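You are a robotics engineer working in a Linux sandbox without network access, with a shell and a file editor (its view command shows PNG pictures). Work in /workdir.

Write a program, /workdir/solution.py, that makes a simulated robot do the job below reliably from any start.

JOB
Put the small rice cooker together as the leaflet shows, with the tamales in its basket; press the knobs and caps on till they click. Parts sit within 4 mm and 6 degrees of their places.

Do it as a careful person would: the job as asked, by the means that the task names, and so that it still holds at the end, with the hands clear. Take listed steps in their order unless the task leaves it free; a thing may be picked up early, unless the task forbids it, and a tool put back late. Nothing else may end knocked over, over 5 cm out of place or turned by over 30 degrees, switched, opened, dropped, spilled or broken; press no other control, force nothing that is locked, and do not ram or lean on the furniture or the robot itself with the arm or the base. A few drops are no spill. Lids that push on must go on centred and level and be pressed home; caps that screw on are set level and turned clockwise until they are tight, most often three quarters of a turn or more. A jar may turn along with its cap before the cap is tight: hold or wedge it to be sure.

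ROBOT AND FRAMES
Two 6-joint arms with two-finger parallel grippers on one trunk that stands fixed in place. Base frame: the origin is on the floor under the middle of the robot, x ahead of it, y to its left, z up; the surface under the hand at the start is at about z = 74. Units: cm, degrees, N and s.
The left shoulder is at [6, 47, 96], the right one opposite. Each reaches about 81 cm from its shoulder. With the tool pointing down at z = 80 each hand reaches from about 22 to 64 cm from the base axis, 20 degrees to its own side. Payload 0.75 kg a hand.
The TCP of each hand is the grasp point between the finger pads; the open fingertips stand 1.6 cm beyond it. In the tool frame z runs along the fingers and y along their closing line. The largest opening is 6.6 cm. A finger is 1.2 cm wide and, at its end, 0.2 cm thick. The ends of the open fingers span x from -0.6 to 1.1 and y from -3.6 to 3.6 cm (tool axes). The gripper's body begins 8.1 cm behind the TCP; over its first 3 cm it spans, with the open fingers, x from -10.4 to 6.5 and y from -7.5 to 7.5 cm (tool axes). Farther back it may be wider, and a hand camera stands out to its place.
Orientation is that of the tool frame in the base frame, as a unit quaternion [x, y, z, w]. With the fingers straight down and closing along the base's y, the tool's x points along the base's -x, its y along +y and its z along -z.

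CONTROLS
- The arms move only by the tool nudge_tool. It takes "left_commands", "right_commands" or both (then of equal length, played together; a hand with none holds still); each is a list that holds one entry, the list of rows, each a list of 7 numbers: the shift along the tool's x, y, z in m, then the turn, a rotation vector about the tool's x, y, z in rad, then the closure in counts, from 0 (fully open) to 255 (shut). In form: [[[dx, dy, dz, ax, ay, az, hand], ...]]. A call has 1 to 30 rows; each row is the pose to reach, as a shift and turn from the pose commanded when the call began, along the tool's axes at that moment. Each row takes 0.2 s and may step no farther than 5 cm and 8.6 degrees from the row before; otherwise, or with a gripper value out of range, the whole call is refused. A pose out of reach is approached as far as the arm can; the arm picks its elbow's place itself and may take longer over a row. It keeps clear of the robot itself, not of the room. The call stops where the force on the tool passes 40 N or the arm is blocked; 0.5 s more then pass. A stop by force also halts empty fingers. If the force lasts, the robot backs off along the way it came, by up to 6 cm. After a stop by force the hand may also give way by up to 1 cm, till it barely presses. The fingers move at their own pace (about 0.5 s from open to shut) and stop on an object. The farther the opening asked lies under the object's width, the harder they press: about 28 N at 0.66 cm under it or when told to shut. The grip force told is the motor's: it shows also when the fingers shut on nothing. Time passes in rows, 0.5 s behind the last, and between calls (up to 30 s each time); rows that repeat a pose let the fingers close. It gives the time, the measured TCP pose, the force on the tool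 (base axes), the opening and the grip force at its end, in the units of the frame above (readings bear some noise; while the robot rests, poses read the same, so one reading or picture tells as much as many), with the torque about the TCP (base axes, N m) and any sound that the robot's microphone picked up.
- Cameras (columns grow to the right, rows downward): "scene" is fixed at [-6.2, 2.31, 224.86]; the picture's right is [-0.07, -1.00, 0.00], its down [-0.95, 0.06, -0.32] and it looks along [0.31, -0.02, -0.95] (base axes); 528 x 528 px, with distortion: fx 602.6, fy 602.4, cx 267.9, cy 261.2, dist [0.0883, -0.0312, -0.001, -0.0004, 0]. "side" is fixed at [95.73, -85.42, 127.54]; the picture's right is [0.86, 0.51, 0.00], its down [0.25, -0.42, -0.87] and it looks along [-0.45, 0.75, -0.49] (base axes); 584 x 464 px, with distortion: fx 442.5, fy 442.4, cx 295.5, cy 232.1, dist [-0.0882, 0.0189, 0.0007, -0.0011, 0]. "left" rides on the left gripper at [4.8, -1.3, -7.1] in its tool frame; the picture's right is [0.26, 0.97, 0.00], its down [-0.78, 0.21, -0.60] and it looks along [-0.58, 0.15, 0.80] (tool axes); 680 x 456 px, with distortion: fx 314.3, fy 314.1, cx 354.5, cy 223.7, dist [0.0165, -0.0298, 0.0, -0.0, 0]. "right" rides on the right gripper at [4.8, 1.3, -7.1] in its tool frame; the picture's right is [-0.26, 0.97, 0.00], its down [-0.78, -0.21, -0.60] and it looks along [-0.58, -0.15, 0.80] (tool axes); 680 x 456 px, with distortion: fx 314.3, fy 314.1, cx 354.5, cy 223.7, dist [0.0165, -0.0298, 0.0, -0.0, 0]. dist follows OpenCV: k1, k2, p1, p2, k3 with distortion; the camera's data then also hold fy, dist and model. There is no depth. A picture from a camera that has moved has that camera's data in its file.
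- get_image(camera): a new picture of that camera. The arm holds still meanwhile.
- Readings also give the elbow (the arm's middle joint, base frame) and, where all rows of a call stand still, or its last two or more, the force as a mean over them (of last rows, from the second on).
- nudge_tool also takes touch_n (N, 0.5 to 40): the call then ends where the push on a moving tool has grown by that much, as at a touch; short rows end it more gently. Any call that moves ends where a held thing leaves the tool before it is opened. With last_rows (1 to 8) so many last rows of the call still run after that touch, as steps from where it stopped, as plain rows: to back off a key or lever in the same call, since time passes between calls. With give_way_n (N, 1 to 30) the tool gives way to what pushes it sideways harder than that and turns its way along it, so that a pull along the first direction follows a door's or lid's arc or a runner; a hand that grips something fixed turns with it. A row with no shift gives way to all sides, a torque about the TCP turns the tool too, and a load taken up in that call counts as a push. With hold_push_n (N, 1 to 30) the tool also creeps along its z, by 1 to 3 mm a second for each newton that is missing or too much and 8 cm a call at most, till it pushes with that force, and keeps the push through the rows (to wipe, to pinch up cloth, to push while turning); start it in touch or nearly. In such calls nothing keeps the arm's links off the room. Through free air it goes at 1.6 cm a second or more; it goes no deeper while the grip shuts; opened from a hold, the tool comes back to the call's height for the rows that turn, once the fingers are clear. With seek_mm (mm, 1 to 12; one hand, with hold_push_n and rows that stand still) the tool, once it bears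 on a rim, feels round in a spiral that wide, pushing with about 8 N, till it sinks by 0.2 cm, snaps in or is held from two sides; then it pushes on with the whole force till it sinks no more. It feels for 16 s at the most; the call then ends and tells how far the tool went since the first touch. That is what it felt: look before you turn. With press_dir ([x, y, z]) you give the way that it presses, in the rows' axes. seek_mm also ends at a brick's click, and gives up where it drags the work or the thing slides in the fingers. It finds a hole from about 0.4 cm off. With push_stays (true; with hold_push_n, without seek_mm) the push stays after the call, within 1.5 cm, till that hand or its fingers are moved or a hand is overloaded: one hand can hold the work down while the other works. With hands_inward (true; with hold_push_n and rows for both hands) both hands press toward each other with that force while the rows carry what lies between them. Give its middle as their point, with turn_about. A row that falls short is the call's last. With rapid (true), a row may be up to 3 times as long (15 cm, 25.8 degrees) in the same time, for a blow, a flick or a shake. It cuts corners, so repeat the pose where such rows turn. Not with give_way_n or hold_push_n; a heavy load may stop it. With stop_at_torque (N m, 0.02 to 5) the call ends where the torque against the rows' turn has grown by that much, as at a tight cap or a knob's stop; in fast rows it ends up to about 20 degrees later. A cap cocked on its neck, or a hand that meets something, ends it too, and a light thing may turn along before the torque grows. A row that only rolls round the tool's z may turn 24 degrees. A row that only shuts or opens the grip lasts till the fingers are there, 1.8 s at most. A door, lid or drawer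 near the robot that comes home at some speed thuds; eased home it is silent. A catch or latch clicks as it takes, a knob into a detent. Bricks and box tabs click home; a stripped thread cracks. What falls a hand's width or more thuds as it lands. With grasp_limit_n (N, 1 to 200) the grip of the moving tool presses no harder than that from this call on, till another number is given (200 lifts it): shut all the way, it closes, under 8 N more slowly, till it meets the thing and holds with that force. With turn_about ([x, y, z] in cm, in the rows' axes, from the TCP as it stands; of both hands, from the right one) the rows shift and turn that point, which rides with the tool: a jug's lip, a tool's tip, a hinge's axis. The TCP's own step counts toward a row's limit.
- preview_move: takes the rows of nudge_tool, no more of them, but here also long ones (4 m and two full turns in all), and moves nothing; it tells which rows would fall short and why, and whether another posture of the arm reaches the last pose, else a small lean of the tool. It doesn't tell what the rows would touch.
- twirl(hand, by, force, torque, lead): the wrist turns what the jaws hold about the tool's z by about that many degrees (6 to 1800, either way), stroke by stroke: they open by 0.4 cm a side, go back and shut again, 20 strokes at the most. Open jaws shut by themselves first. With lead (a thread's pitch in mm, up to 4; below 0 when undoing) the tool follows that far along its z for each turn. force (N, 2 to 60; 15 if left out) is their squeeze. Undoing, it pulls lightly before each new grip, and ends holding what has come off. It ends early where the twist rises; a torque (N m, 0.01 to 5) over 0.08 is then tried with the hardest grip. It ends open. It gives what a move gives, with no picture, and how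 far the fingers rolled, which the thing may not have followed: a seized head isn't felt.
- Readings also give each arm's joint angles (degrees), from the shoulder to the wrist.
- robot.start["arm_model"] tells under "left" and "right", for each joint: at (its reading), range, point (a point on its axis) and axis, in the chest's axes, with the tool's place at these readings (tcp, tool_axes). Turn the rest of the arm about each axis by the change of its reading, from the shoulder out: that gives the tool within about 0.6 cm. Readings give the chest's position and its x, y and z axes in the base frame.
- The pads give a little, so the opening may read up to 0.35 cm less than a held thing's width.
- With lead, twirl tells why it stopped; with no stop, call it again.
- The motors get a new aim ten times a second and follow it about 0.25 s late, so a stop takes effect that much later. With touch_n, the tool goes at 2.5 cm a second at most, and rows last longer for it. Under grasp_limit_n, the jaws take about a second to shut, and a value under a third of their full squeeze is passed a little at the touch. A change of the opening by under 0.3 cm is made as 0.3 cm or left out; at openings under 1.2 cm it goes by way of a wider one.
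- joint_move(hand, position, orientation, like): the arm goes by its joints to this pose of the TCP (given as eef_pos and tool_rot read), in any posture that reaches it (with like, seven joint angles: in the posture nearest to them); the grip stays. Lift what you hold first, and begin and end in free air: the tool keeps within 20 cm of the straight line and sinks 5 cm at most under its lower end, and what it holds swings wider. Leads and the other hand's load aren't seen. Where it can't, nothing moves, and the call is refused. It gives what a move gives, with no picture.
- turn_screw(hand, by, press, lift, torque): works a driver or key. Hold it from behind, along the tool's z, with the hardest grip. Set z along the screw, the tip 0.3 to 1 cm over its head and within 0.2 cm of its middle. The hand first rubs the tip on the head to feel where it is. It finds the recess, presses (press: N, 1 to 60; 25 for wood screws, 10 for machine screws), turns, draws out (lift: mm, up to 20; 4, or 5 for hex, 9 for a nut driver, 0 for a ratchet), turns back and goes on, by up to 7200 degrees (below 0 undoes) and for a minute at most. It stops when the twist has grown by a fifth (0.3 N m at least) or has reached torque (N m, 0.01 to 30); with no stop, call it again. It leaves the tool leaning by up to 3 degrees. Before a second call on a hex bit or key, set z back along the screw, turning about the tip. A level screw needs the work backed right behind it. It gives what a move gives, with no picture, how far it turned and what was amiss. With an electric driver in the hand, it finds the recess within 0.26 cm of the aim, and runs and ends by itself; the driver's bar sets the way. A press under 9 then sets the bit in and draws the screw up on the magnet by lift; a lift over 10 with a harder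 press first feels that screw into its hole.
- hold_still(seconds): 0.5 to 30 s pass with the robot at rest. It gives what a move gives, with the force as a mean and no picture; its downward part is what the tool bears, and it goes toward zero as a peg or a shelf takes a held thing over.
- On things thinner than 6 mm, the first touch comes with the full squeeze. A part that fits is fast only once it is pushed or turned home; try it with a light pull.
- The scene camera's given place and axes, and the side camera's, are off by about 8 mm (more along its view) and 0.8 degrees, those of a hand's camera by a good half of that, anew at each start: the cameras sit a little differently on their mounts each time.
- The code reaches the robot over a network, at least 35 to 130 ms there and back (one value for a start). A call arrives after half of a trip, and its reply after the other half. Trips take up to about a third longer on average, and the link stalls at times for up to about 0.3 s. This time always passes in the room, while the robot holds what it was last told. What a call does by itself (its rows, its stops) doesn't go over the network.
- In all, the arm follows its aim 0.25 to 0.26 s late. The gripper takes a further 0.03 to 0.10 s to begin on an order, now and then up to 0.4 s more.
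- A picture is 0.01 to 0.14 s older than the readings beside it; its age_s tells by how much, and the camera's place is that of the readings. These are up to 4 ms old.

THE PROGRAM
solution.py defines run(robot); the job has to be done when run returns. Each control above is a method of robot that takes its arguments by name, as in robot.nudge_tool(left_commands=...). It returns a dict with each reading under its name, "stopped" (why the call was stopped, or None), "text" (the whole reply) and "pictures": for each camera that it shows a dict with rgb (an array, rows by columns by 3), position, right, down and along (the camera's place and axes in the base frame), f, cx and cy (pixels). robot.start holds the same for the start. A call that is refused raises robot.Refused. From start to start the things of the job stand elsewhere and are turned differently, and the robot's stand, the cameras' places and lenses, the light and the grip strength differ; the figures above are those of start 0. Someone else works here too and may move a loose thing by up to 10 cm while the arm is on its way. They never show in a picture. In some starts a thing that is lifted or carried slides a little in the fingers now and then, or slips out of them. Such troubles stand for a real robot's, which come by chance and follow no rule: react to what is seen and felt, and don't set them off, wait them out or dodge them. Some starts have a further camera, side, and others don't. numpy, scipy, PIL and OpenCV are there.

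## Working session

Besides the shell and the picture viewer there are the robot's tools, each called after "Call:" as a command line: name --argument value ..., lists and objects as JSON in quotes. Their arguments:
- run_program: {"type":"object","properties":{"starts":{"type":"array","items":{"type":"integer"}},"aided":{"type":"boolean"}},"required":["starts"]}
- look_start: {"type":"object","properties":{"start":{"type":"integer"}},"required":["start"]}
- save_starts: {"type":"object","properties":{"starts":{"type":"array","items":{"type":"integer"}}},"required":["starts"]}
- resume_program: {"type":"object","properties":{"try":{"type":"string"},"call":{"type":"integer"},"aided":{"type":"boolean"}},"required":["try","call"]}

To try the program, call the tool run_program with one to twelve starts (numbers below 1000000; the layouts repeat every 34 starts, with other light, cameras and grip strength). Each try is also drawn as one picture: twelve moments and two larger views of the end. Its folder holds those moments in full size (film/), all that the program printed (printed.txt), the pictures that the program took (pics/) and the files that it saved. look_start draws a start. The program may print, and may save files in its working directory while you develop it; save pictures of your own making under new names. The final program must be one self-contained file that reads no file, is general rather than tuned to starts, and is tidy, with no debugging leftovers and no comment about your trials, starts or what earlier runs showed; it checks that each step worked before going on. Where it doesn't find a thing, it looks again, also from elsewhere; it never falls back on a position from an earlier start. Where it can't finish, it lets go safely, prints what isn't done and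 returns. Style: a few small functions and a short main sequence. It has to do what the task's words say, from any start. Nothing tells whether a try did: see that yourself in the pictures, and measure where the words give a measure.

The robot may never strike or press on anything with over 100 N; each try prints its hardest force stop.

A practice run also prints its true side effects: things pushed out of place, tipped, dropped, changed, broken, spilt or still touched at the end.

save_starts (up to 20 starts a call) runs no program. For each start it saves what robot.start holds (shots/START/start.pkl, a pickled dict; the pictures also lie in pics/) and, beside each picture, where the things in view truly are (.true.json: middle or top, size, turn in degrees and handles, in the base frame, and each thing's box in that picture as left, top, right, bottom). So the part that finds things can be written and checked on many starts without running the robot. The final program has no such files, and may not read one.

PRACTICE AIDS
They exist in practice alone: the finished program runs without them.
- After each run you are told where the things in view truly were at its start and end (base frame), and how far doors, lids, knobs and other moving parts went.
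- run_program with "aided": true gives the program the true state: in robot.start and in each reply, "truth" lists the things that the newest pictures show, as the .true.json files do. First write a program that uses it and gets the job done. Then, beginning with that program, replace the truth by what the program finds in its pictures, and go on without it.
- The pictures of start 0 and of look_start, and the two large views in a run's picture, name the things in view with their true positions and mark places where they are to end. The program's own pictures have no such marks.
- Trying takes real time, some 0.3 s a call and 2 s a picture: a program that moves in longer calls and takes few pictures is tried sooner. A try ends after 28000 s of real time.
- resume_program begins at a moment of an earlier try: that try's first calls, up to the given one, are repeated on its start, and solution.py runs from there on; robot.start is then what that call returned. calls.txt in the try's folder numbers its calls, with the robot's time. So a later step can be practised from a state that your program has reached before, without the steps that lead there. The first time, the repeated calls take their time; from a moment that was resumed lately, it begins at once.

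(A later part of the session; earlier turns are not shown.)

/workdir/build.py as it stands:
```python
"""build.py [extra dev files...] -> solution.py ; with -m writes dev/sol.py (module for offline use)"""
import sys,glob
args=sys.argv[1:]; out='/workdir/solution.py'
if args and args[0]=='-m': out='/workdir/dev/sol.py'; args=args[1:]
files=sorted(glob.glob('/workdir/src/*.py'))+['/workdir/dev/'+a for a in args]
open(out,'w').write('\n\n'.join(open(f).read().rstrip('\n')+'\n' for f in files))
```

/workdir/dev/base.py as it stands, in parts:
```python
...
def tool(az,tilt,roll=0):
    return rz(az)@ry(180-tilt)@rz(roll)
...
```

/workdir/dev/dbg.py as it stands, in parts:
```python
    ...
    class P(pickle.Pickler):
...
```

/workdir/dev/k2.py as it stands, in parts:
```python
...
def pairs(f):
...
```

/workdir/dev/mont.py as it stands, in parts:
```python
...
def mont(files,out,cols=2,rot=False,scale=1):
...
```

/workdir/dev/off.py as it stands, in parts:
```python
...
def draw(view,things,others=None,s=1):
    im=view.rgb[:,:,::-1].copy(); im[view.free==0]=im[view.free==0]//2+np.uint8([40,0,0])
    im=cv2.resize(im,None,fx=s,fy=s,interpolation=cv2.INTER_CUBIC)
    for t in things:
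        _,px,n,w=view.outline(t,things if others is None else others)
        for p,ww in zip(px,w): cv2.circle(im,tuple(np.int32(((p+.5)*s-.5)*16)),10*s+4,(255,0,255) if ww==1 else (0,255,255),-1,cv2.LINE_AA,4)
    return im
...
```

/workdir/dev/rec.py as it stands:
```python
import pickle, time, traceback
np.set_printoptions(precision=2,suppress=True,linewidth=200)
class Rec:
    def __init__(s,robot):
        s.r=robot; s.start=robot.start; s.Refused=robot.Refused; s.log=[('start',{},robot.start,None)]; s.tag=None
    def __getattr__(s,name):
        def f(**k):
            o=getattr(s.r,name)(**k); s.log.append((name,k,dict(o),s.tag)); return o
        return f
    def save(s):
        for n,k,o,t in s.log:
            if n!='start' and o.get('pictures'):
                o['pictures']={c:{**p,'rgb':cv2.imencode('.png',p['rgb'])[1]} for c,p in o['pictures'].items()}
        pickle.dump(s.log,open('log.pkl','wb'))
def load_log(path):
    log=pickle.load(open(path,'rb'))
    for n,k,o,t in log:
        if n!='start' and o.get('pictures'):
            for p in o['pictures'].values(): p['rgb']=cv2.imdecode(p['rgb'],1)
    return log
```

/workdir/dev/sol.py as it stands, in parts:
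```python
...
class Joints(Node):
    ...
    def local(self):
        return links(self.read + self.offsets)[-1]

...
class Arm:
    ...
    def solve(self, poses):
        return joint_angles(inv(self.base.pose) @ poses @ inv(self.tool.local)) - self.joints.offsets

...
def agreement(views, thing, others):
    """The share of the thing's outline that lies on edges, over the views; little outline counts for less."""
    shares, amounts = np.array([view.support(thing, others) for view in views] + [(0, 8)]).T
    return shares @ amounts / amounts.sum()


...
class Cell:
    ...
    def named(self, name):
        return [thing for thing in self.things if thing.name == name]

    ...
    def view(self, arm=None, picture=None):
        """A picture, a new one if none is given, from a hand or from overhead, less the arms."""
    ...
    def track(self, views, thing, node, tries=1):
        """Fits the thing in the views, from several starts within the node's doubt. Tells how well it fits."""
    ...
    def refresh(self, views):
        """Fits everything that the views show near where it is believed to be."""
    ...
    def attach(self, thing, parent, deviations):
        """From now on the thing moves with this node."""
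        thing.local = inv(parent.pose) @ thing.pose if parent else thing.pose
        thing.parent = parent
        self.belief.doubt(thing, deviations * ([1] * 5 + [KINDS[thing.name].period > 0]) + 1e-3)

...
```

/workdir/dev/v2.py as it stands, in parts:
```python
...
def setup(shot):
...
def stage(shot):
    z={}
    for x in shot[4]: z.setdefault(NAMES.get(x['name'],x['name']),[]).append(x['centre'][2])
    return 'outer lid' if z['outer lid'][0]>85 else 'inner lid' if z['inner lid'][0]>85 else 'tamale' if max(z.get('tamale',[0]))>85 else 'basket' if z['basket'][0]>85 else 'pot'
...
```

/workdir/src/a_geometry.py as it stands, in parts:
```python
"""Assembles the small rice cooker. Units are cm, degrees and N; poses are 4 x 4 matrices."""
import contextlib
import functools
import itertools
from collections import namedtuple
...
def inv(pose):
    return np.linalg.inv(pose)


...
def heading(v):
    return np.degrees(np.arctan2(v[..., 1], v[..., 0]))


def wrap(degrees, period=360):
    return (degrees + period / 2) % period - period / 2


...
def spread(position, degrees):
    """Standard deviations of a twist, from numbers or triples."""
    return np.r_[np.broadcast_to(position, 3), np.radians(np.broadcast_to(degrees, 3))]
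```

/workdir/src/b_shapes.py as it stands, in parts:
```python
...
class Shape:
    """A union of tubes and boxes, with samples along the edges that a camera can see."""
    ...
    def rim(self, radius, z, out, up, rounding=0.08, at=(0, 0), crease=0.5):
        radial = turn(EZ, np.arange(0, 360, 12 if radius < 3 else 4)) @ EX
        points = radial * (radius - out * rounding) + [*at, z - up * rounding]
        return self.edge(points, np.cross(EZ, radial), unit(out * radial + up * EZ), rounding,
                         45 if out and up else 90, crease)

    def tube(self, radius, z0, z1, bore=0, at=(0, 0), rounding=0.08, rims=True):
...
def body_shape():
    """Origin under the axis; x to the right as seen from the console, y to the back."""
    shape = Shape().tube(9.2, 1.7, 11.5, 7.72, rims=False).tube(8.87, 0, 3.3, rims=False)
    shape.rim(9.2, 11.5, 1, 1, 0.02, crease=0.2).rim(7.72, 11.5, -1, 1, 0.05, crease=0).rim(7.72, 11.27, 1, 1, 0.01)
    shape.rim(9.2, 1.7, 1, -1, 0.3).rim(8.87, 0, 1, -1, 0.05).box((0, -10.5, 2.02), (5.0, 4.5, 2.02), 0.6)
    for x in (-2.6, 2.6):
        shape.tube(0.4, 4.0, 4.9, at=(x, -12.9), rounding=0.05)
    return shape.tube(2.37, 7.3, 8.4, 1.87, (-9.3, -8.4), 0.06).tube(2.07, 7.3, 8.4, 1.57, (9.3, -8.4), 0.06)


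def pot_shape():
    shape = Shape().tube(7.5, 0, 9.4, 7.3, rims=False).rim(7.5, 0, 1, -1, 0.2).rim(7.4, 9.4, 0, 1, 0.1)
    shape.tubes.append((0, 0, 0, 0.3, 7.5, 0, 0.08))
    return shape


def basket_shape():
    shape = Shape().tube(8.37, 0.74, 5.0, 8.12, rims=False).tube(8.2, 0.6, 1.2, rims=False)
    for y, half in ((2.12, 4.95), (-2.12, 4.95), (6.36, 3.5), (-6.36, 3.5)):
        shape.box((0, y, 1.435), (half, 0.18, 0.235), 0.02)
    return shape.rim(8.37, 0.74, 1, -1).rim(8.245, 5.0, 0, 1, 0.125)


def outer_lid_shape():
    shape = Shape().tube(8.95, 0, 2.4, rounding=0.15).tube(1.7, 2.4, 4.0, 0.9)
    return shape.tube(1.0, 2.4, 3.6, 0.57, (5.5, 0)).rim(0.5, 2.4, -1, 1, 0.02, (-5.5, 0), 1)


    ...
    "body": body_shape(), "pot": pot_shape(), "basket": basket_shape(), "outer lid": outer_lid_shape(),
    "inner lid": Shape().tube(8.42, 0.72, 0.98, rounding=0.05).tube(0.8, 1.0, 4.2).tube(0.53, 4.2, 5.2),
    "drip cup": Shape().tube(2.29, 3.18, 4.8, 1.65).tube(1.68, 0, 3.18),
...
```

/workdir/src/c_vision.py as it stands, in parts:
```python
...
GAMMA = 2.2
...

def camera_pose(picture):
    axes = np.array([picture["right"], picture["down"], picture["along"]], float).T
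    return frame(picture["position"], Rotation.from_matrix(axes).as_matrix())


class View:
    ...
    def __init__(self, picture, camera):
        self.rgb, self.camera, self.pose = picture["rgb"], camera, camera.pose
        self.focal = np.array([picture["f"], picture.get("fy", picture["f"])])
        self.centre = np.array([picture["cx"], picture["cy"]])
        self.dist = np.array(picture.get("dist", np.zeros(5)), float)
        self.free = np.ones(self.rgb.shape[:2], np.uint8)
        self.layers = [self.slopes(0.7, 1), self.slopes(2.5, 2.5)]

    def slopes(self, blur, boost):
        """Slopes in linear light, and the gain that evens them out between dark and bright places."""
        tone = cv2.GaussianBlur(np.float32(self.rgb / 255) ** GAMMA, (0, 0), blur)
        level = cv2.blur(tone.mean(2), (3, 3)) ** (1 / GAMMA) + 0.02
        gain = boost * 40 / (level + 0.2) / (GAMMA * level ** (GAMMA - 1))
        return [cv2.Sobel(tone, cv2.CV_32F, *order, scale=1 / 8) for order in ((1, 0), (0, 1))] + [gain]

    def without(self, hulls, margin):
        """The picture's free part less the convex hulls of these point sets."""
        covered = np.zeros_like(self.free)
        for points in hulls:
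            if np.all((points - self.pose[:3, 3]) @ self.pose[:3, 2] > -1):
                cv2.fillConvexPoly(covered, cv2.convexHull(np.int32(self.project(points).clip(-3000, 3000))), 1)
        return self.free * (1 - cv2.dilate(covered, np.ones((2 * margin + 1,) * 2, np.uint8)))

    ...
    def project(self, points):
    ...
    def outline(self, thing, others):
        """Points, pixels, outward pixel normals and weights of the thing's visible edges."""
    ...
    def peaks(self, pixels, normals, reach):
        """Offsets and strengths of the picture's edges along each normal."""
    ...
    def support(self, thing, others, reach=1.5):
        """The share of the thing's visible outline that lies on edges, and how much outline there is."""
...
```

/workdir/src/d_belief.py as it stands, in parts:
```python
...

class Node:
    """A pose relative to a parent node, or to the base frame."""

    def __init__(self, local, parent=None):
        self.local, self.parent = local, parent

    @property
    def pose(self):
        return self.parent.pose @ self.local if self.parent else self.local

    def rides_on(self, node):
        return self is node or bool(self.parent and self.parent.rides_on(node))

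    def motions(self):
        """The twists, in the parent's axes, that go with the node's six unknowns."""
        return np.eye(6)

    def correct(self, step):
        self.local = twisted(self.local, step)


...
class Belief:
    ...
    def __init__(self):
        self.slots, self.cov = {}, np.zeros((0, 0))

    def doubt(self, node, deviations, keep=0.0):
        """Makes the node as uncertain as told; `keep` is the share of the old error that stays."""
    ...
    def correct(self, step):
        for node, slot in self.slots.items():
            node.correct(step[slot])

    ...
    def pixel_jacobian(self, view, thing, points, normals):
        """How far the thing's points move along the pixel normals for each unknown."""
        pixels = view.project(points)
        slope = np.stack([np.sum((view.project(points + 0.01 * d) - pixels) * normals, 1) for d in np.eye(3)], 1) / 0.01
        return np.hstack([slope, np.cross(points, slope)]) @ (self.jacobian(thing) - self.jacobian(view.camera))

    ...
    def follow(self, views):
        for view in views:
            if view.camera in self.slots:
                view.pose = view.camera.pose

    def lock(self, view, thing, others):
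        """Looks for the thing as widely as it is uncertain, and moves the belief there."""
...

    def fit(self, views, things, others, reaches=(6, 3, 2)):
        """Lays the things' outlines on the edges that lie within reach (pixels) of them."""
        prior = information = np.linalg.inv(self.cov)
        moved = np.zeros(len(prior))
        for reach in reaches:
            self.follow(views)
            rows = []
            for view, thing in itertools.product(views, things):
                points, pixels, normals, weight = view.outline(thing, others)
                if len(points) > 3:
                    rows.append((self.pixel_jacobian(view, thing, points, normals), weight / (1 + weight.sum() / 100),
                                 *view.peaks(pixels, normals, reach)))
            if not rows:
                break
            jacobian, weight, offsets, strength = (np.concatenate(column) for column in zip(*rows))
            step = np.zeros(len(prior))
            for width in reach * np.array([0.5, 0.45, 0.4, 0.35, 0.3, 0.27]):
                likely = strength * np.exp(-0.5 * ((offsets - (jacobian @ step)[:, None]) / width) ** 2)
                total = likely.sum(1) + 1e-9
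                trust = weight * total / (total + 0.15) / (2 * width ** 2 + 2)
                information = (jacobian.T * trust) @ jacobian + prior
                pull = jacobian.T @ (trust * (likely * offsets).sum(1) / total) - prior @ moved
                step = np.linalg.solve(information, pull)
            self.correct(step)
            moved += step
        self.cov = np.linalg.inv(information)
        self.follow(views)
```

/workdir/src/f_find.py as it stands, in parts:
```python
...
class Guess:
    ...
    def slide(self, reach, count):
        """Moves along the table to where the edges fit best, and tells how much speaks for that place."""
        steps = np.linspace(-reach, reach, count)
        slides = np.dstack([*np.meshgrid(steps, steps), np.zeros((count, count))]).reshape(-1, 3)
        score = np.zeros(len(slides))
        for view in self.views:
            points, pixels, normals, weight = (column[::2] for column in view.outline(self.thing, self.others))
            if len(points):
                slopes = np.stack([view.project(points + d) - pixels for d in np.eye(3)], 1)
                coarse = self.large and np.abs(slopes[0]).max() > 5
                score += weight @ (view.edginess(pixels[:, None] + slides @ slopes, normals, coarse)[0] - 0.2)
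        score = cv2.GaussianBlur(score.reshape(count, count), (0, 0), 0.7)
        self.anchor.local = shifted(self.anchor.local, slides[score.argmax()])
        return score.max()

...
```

```bash
cd /workdir; python - <<'E'
def sub(p,*pairs):
    s=open(p).read()
    for a,b in zip(pairs[::2],pairs[1::2]):
        assert s.count(a)==1,(p,a,s.count(a)); s=s.replace(a,b)
    open(p,'w').write(s)
open('dev/ed.py','w').write('''def sub(p,*pairs):
    p='/workdir/src/'+p if '/' not in p else p; s=open(p).read()
    for a,b in zip(pairs[::2],pairs[1::2]):
        assert s.count(a)==1,(p,a,s.count(a)); s=s.replace(a,b)
    open(p,'w').write(s)
def between(p,a,b,new):
    """replaces from the start of a up to the start of b"""
    p='/workdir/src/'+p; s=open(p).read(); i=s.index(a); j=s.index(b,i) if b else len(s)
    open(p,'w').write(s[:i]+new+s[j:])
''')
sub('src/b_shapes.py',
'shape.rim(9.2, 11.5, 1, 1, 0.02, crease=0.2).rim(7.72, 11.5, -1, 1, 0.05, crease=0).rim(7.72, 11.27, 1, 1, 0.01)',
'shape.rim(9.19, 11.53, 1, 1, 0.02, crease=0.2).rim(7.86, 11.5, -1, 1, 0.05, crease=0).rim(7.85, 11.35, 1, 1, 0.01)',
'Shape().tube(9.2, 1.7, 11.5, 7.72, rims=False)','Shape().tube(9.2, 1.7, 11.5, 7.85, rims=False)',
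'tube(2.37, 7.3, 8.4, 1.87, (-9.3, -8.4), 0.06).tube(2.07, 7.3, 8.4, 1.57,','tube(2.37, 7.25, 8.4, 1.87, (-9.3, -8.4), 0.06).tube(2.06, 7.25, 8.4, 1.57,',
'Shape().tube(7.5, 0, 9.4, 7.3, rims=False).rim(7.5, 0, 1, -1, 0.2).rim(7.4, 9.4, 0, 1, 0.1)','Shape().tube(7.55, 0, 9.4, 7.3, rims=False).rim(7.5, 0.05, 1, -1, 0.3).rim(7.44, 9.44, 0, 1, 0.1)',
'Shape().tube(8.37, 0.74, 5.0, 8.12, rims=False)','Shape().tube(8.38, 0.82, 5.0, 8.12, rims=False)',
'shape.rim(8.37, 0.74, 1, -1)','shape.rim(8.38, 0.83, 1, -1)',
'Shape().tube(8.42, 0.72, 0.98, rounding=0.05)','Shape().tube(8.42, 0.77, 0.98, rounding=0.05)',
'Shape().tube(8.95, 0, 2.4, rounding=0.15)','Shape().tube(8.94, 0.03, 2.4, rounding=0.15)')
sub('src/c_vision.py',
'''        self.layers = [self.slopes(0.7, 1), self.slopes(2.5, 2.5)]

    def slopes(self, blur, boost):
        """Slopes in linear light, and the gain that evens them out between dark and bright places."""
        tone = cv2.GaussianBlur(np.float32(self.rgb / 255) ** GAMMA, (0, 0), blur)
        level = cv2.blur(tone.mean(2), (3, 3)) ** (1 / GAMMA) + 0.02
        gain = boost * 40 / (level + 0.2) / (GAMMA * level ** (GAMMA - 1))
        return [cv2.Sobel(tone, cv2.CV_32F, *order, scale=1 / 8) for order in ((1, 0), (0, 1))] + [gain]
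''','''        self.layers = slopes(self.rgb)

    def tinted(self):
        """The same view with edges only where green meets another colour."""
        view, (red, green, _) = copy.copy(self), np.float32(self.rgb).transpose(2, 0, 1)
        view.layers = slopes(np.dstack([128 + 60 * (red - green) / (red + green + 20)] * 3))
        return view
''','''def camera_pose(picture):''','''def slopes(rgb):
    """Fine and coarse slopes in linear light, each with the gain that evens out dark and bright places."""
    layers = []
    for blur, boost in ((0.7, 40), (2.5, 100)):
        tone = cv2.GaussianBlur(np.float32(rgb / 255) ** GAMMA, (0, 0), blur)
        level = cv2.blur(tone.mean(2), (3, 3)) ** (1 / GAMMA) + 0.02
        gain = boost / (level + 0.2) / (GAMMA * level ** (GAMMA - 1))
        layers.append([cv2.Sobel(tone, cv2.CV_32F, *order, scale=1 / 8) for order in ((1, 0), (0, 1))] + [gain])
    return layers


def camera_pose(picture):''')
sub('src/a_geometry.py','import contextlib\n','import contextlib\nimport copy\n')
sub('src/f_find.py','slopes = np.stack([view.project(points + d) - pixels for d in np.eye(3)], 1)','rates = np.stack([view.project(points + d) - pixels for d in np.eye(3)], 1)','np.abs(slopes[0])','np.abs(rates[0])','slides @ slopes','slides @ rates')
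sub('src/d_belief.py','''                    rows.append((self.pixel_jacobian(view, thing, points, normals), weight / (1 + weight.sum() / 100),
                                 *view.peaks(pixels, normals, reach)))''','''                    scale = view.focal[0] / np.linalg.norm(points - view.pose[:3, 3], axis=1)
                    weight = weight / (1 + weight.sum() / 100) / (1 + (scale / NEAR[0]) ** 2)
                    rows.append((self.pixel_jacobian(view, thing, points, normals), weight,
                                 *view.peaks(pixels, normals, reach)))''','class Node:','NEAR = [20]\nclass Node:')
E
python build.py -m rec.py dbg.py; cd dev; cat > v8.py <<'E'
"""tamale after release: perturbed start -> error against the basket"""
from v2 import *
S=[s for s in A if stage(s)=='tamale' and s[2]=='placed']; rng=np.random.default_rng(1)
def trial(s,mode,rng):
    c,views=setup(s); b=c.belief; body,pot,B=[c.named(n)[0] for n in('body','pot','basket')]
    if B.tilt: return
    tam=[t for t in c.named('tamale') if t.pose[2,3]>85 and t.tilt==0]
    for t in c.things: b.doubt(t,spread(.2,.2))
    for t in c.things:
        if t is not body and t.pose[2,3]>77: c.attach(t,B if t.name=='tamale' else body,spread(.02,.1))
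    b.doubt(body,spread((.5,.5,.05),.2)); b.lock(views[1],body,c.things); b.lock(views[0],B,c.things)
    for k in range(2): b.fit(views,[body,B,*tam],c.things,(12,7,4,2.5))
    b.doubt(body,spread((.15,.15,.05),.2))
    for a in c.arms: b.doubt(a.tool,spread(.1,.25)); a.tool.correct(rng.normal(size=6)*spread(.08,.2))
    t=min(tam,key=lambda t:np.linalg.norm(t.pose[:3,3]-[a for a in c.arms if a.camera is views[0].camera][0].tool.pose[:3,3]))
    true=t.local.copy(); yb=heading(B.pose[:3,0])-heading(body.pose[:3,0])
    b.doubt(B,spread((.15,.15,.03),(.2,.2,2.5))); B.correct(rng.normal(size=6)*spread((.12,.12,.02),(.1,.1,2.5)))
    b.doubt(t,spread((.3,.3,.05),(1.5,.5,3))); t.correct(rng.normal(size=6)*spread((.25,.25,0),(0,0,3)))
    share=mode(c,views,B,t)
    d=inv(true)@t.local; return np.r_[d[:2,3],heading(d[:3,0]),wrap(heading(B.pose[:3,0])-heading(body.pose[:3,0])-yb),share]
def old(c,views,B,t): c.refresh(views); return c.track(views,t,t,4)
def base_first(c,views,B,t): c.track(views,B,B,3); return c.track(views,t,t,4)
def tint(c,views,B,t): c.track(views,B,B,3); return c.track([v.tinted() for v in views],t,t,4)
def tint2(c,views,B,t):
    T=[v.tinted() for v in views]; c.track(T,B,B,1); c.track(views,B,B,3); s=c.track(T,t,t,4); c.refresh(views); return s
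if __name__=='__main__':
  for name in sys.argv[1:]:
    if name.isdigit(): NEAR[0]=int(name); continue
    rng=np.random.default_rng(1); E=np.array([e for s in S for k in range(2) if (e:=trial(s,globals()[name],rng)) is not None])
    print(name,NEAR,'rms',np.sqrt((E[:,:4]**2).mean(0)),'max',np.abs(E[:,:4]).max(0),'n>.2',(np.hypot(E[:,0],E[:,1])>.2).sum(),len(E),'share',E[:,4].min().round(2),E[:,4].mean().round(2),flush=True)
E
(OMP_NUM_THREADS=1 python v8.py old tint > /tmp/o1 & OMP_NUM_THREADS=1 python v8.py base_first tint2 >/tmp/o2; wait; cat /tmp/o1 /tmp/o2)
```

```text
old [20] rms [0.15 0.14 2.48 1.09] max [0.37 0.39 8.1  4.39] n>.2 17 54 share 0.29 0.6
tint [20] rms [0.19 0.18 2.63 1.96] max [0.45 0.49 6.33 6.23] n>.2 29 54 share 0.19 0.33
base_first [20] rms [0.19 0.1  1.67 1.91] max [0.56 0.32 5.5  6.  ] n>.2 17 54 share 0.47 0.65
tint2 [20] rms [0.18 0.12 2.35 1.77] max [0.46 0.38 6.96 6.19] n>.2 18 54 share 0.2 0.34
```

```bash
cd /workdir/dev; cat > v4.py <<'E'
from v2 import *
S=[s for s in A if stage(s)=='tamale' and s[2]=='placed']; ims=[]
for s in (S[1],S[6],S[18]):
    c,views=setup(s); v=views[0]; r,g,b=np.float32(v.rgb).transpose(2,0,1)
    ims+=[v.rgb[::-1,::-1,::-1][150:],np.uint8(np.dstack([128+300*(r-g)/(r+g+20)]*3).clip(0,255))[::-1,::-1][150:]]
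mont(ims,'/workdir/v/a.png',2)
E
OMP_NUM_THREADS=1 python v4.py
```

```text
(no output)
```

View /workdir/v/a.png

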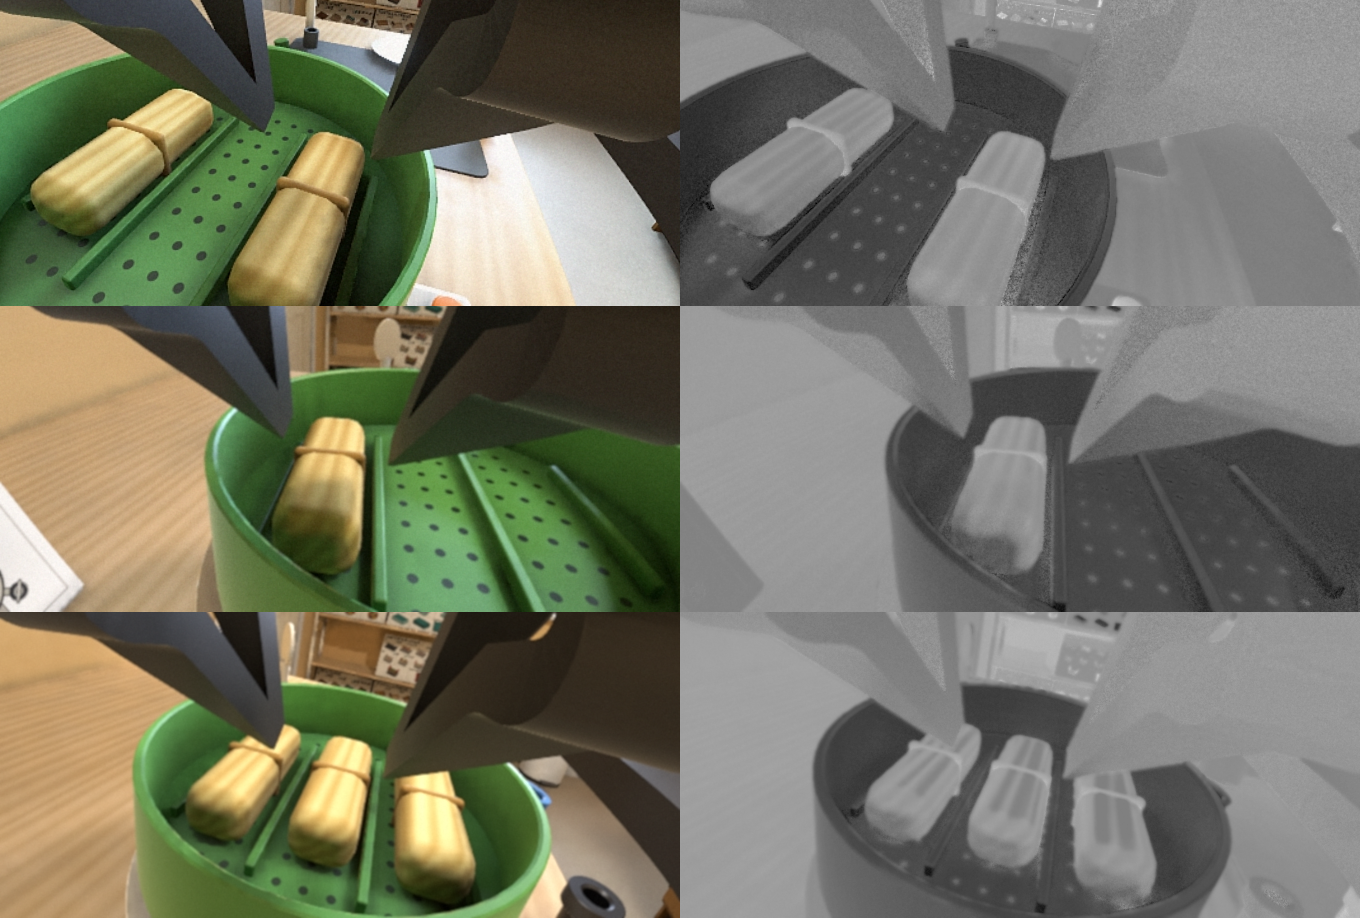

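```bash
cd /workdir/dev; python - <<'E'
from ed import *
between('d_belief.py','    def fit(self',None,'''    def measure(self, views, things, others, reach):
        """For all outline samples: their jacobian, their weight, and the edges (offsets, strengths) within reach."""
        self.follow(views)
        rows = []
        for view, thing in itertools.product(views, things):
            points, pixels, normals, weight = view.outline(thing, others)
            if len(points) > 3:
                scale = view.focal[0] / np.linalg.norm(points - view.pose[:3, 3], axis=1)
                weight = weight / (1 + weight.sum() / 100) / (1 + (scale / NEAR[0]) ** 2)
                rows.append((self.pixel_jacobian(view, thing, points, normals), weight, *view.peaks(pixels, normals, reach)))
        return [np.concatenate(column) for column in zip(*rows)]

    def grope(self, views, things, others, reach=24):
        """Moves the belief to that of many poses within its doubt which lays most of the outlines on edges."""
        found = self.measure(views, things, others, reach)
        if found:
            jacobian, weight, _, strength = found
            root = np.linalg.cholesky(self.cov)
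            left, sizes, right = np.linalg.svd(jacobian @ root, full_matrices=False)
            ways, rows = (left * sizes)[:, :12], np.arange(len(weight))
            trials = self.random.normal(size=(1500, ways.shape[1]))
            for width in P['widths']:
                bells = np.exp(-0.5 * np.square(np.arange(-9, 10) / width))
                padded = np.lib.stride_tricks.sliding_window_view(np.pad(strength ** P['pow'], ((0, 0), (10, 10))), 19, 1)
                cells = np.rint(trials @ ways.T).astype(int).clip(-reach - 1, reach + 1) + reach + 1
                score = (padded * bells).max(2)[rows, cells] @ weight * P['gain'] / (weight.sum() + 10) - 0.5 * np.sum(trials ** 2, 1)
                best = trials[np.argsort(-score)[:P['elite']]]
                jitter = np.minimum(P['jit'] * width / ways.std(0).clip(1e-6), 0.5)
                trials = np.vstack([best, np.repeat(best, 1200 // P['elite'], 0)])
                trials[len(best):] += jitter * self.random.normal(size=trials[len(best):].shape)
            return root @ right[:12].T @ best[0]
        return np.zeros(len(self.cov))

    def fit(self, views, things, others, reaches=(6, 3, 2), moved=0.0):
        """Lays the things' outlines on the edges that lie within reach (pixels) of them, after a first step."""
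        prior = information = np.linalg.inv(self.cov)
        moved = moved + np.zeros(len(prior))
        self.correct(moved)
        for reach in reaches:
            found = self.measure(views, things, others, reach)
            if not found:
                break
            jacobian, weight, offsets, strength = found
            step = np.zeros(len(prior))
            for width in reach * np.array([0.5, 0.45, 0.4, 0.35, 0.3, 0.27]):
                likely = strength * np.exp(-0.5 * ((offsets - (jacobian @ step)[:, None]) / width) ** 2)
                total = likely.sum(1) + 1e-9
                trust = weight * total / (total + 0.15) / (2 * width ** 2 + 2)
                information = (jacobian.T * trust) @ jacobian + prior
                pull = jacobian.T @ (trust * (likely * offsets).sum(1) / total) - prior @ moved
                step = np.linalg.solve(information, pull)
            self.correct(step)
            moved += step
        self.cov = np.linalg.inv(information)
        self.follow(views)
''')
sub('d_belief.py','NEAR = [20]','NEAR = [20]\nP = dict(widths=(4, 3, 2.3, 1.8, 1.4, 1.2), pow=2, gain=150, elite=60, jit=0.35)','self.slots, self.cov = {}, np.zeros((0, 0))','self.slots, self.cov, self.random = {}, np.zeros((0, 0)), np.random.default_rng(0)')
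sub('c_vision.py','''view.layers = slopes(np.dstack([128 + 60 * (red - green) / (red + green + 20)] * 3))''','''view.layers = slopes(np.dstack([red] * 3))''')
sub('./v8.py','c,views=setup(s); b=c.belief;','c,views=setup(s); b=c.belief; b.random=rng;','''if __name__''','''def gr(c,views,ths): b=c.belief; b.fit(views,ths,c.things,(4,2.5),b.grope(views,ths,c.things))
def g1(c,views,B,t): gr(c,views,[B]); gr(c,views,[t]); return agreement(views,t,c.things)
def g2(c,views,B,t): gr(c,views,[B]); gr(c,[v.tinted() for v in views],[t]); return agreement(views,t,c.things)
def g3(c,views,B,t): gr(c,views,[B]+[x for x in c.named('tamale') if x.parent]); return agreement(views,t,c.things)
def g4(c,views,B,t): gr(c,[v.tinted() for v in views],[B]+[x for x in c.named('tamale') if x.parent]); return agreement(views,t,c.things)
def exact(c,views,B,t):
    for n,l in c.exact: n.local=l
    c.belief.fit(views,[B]+[x for x in c.named('tamale') if x.parent],c.things,(4,2.5)); return agreement(views,t,c.things)
if __name__''',"    for a in c.arms: b.doubt(a.tool,spread(.1,.25));","    c.exact=[(n,n.local) for n in (B,*tam,*[a.tool for a in c.arms])]\n    for a in c.arms: b.doubt(a.tool,spread(.1,.25));","    if name.isdigit()","    if '=' in name: k,v=name.split('='); P[k]=eval(v); print(name); continue\n    if name.isdigit()")
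E
cd ..; python build.py -m rec.py dbg.py; cd dev; time (OMP_NUM_THREADS=1 python v8.py exact g1 g2 > /tmp/o1 & OMP_NUM_THREADS=1 python v8.py g3 g4 >/tmp/o2; wait; cat /tmp/o1 /tmp/o2)
```

```text
exact [20] rms [0.06 0.04 0.45 0.33] max [0.13 0.09 0.95 0.73] n>.2 0 54 share 0.55 0.65
g1 [20] rms [0.12 0.04 1.31 1.23] max [0.42 0.12 5.42 4.92] n>.2 6 54 share 0.5 0.65
g2 [20] rms [0.12 0.04 1.37 1.22] max [0.43 0.12 5.31 4.75] n>.2 6 54 share 0.5 0.64
g3 [20] rms [0.12 0.05 1.33 0.73] max [0.61 0.13 5.4  4.  ] n>.2 3 54 share 0.4 0.64
g4 [20] rms [0.12 0.07 1.31 0.98] max [0.6  0.27 5.84 5.56] n>.2 4 54 share 0.22 0.54
real	2m12.410s
user	3m37.500s
sys	0m5.307s
```

```bash
cd /workdir/dev; python - <<'E'
from ed import *
between('c_vision.py','    def tinted','    def without','')
sub('a_geometry.py','import copy\n','')
sub('./v8.py','''    d=inv(true)@t.local; return''','''    d=inv(true)@t.local
    if np.linalg.norm(d[:2,3])>.2 or abs(heading(d[:3,0]))>3:
        sc=lambda:np.round([v.support(x,c.things)[0] for v in views for x in (B,t)],2)
        a=sc(); im=draw(views[0],c.things)[::-1,::-1]; exact(c,views,B,t); print(s[:2],d[:2,3],heading(d[:3,0]).round(1),'start',*start,a,sc()); cv2.imwrite('/tmp/f_%s_%d.png'%s[:2],im)
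    return''','    share=mode(','    start=np.r_[(inv(true)@t.local)[:2,3],heading((inv(true)@t.local)[:3,0]),wrap(heading(B.pose[:3,0])-heading(body.pose[:3,0])-yb)].round(2)\n    share=mode(','def exact','def g5(c,views,B,t):\n    g3(c,views,B,t); return g3(c,views,B,t)\ndef exact')
E
cd ..; python build.py -m rec.py dbg.py; cd dev; time (OMP_NUM_THREADS=1 python v8.py g1 > /tmp/o1 & OMP_NUM_THREADS=1 python v8.py g3 >/tmp/o2; wait; cat /tmp/o1 /tmp/o2)
```

```text
('013_start18', 187) [0.22 0.01] -0.8 start -0.12 -0.13 -4.32 0.96 [0.64 0.82 0.7  0.38] [0.65 0.79 0.74 0.32]
('013_start21', 164) [0.28 0.02] 0.3 start -0.13 0.01 -0.44 2.34 [0.6  0.76 0.7  0.59] [0.59 0.33 0.71 0.46]
('013_start29', 169) [-0.22 -0.05] -1.4 start 0.27 -0.18 -5.86 3.65 [0.67 0.84 0.72 0.6 ] [0.65 0.72 0.7  0.63]
('013_start29', 221) [-0.01  0.11] -3.1 start 0.12 0.25 -4.75 1.67 [0.71 0.54 0.63 0.53] [0.7  0.66 0.7  0.59]
('013_start30', 192) [ 0.42 -0.04] -5.1 start 0.2 -0.26 -1.96 5.51 [0.47 0.64 0.68 0.54] [0.53 0.63 0.69 0.55]
('013_start33', 174) [ 0.33 -0.12] -5.4 start 0.24 0.06 -7.0 5.61 [0.58 0.65 0.66 0.62] [0.67 0.68 0.71 0.6 ]
('013_start33', 224) [-0.21 -0.04] -0.7 start -0.2 -0.1 0.33 0.19 [0.6  0.8  0.63 0.54] [0.51 0.3  0.58 0.56]
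g1 [20] rms [0.12 0.04 1.31 0.86] max [0.42 0.12 5.42 4.92] n>.2 6 54 share 0.5 0.65
('013_start19', 192) [ 0.14 -0.13] -5.4 start 0.2 -0.19 -5.55 -5.67 [0.61 0.45 0.69 0.58] [0.57 0.33 0.72 0.61]
('013_start21', 218) [0.61 0.13] 3.6 start 0.64 0.05 4.85 2.28 [0.55 0.39 0.75 0.49] [0.58 0.67 0.67 0.58]
('013_start23', 163) [0.2  0.03] 1.2 start 0.04 -0.38 1.78 0.04 [0.57 0.74 0.73 0.69] [0.69 0.68 0.72 0.64]
('013_start29', 169) [0.08 0.  ] 3.4 start 0.24 0.2 3.64 -5.45 [0.6  0.86 0.69 0.6 ] [0.66 0.59 0.69 0.54]
('013_start33', 201) [ 0.26 -0.02] -0.1 start 0.32 0.4 -1.69 2.08 [0.65 0.85 0.7  0.67] [0.63 0.85 0.69 0.67]
('013_start9', 213) [-0.02  0.12] -4.9 start -0.18 -0.2 -5.29 2.03 [0.65 0.62 0.74 0.  ] [0.65 0.82 0.75 0.  ]
g3 [20] rms [0.12 0.05 1.33 0.46] max [0.61 0.13 5.4  1.6 ] n>.2 3 54 share 0.4 0.64
real	0m46.876s
user	1m29.313s
sys	0m2.371s
```

```bash
cd /workdir/dev; python - <<'E'
from ed import *
sub('d_belief.py','size=(1500, ways.shape[1])',"size=(2 * P['n'], ways.shape[1])","1200 // P['elite']","P['n'] // P['elite']",'elite=60,','elite=200, n=4000,','reach=24','reach=30')
sub('b_shapes.py','return shape.rim(8.38, 0.83, 1, -1).rim(8.245, 5.0, 0, 1, 0.125)','return shape.rim(8.38, 0.83, 1, -1).rim(8.245, 5.0, 0, 1, 0.125).rim(8.1, 1.22, -1, 1, 0.01)')
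sub('./v8.py',"if np.linalg.norm(d[:2,3])>.2 or abs(heading(d[:3,0]))>3:","if P.get('v') and (np.linalg.norm(d[:2,3])>.2 or abs(heading(d[:3,0]))>3):","for k in range(2) if (e:=trial(s,globals()[name],rng))","for k in range(2) if (e:=trial(s,globals()[name],np.random.default_rng(s[1]*7+k)))","'n>.2',(np.hypot(E[:,0],E[:,1])>.2).sum(),","'n>.2',(np.hypot(E[:,0],E[:,1])>.2).sum(),'yaw>2',(np.abs(E[:,3])>2).sum(),",'def exact','def g6(c,views,B,t):\n    g1(c,views,B,t); return g3(c,views,B,t)\ndef exact')
E
cd ..; python build.py -m rec.py dbg.py; cd dev; time (OMP_NUM_THREADS=1 python v8.py exact g1 g3 g6 pow=1 g1 g3 > /tmp/o1 & OMP_NUM_THREADS=1 python v8.py gain=400 g1 g3 'widths=(3,2,1.5,1.5,1.2,1.2,1)' g1 g3 pow=3 g1 g3 >/tmp/o2; wait; cat /tmp/o1 /tmp/o2)
```

```text
exact [20] rms [0.06 0.04 0.39 0.32] max [0.14 0.09 0.98 0.75] n>.2 0 yaw>2 0 54 share 0.55 0.65
g1 [20] rms [0.1  0.05 1.11 0.69] max [0.27 0.19 6.02 3.75] n>.2 3 yaw>2 1 54 share 0.54 0.65
g3 [20] rms [0.1  0.08 1.66 0.47] max [0.25 0.35 6.39 1.13] n>.2 4 yaw>2 0 54 share 0.43 0.64
g6 [20] rms [0.09 0.05 1.06 0.62] max [0.29 0.18 5.97 3.38] n>.2 3 yaw>2 1 54 share 0.54 0.65
pow=1
g1 [20] rms [0.1  0.05 1.31 0.87] max [0.27 0.17 6.24 5.56] n>.2 2 yaw>2 1 54 share 0.54 0.64
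g3 [20] rms [0.1  0.1  1.96 0.46] max [0.31 0.45 7.89 1.07] n>.2 6 yaw>2 0 54 share 0.37 0.63
gain=400
g1 [20] rms [0.09 0.04 0.5  0.45] max [0.27 0.08 1.19 1.02] n>.2 3 yaw>2 0 54 share 0.53 0.65
g3 [20] rms [0.1  0.07 1.61 0.43] max [0.37 0.31 6.26 1.08] n>.2 5 yaw>2 0 54 share 0.45 0.63
widths=(3,2,1.5,1.5,1.2,1.2,1)
g1 [20] rms [0.09 0.05 0.62 0.43] max [0.24 0.21 2.63 1.01] n>.2 3 yaw>2 0 54 share 0.51 0.65
g3 [20] rms [0.09 0.09 1.77 0.41] max [0.25 0.39 7.34 0.95] n>.2 7 yaw>2 0 54 share 0.39 0.63
pow=3
g1 [20] rms [0.09 0.04 0.51 0.45] max [0.28 0.09 1.19 1.01] n>.2 3 yaw>2 0 54 share 0.53 0.65
g3 [20] rms [0.09 0.09 1.77 0.43] max [0.24 0.44 7.97 1.05] n>.2 5 yaw>2 0 54 share 0.45 0.64
real	5m4.240s
user	9m50.343s
sys	0m10.618s
```

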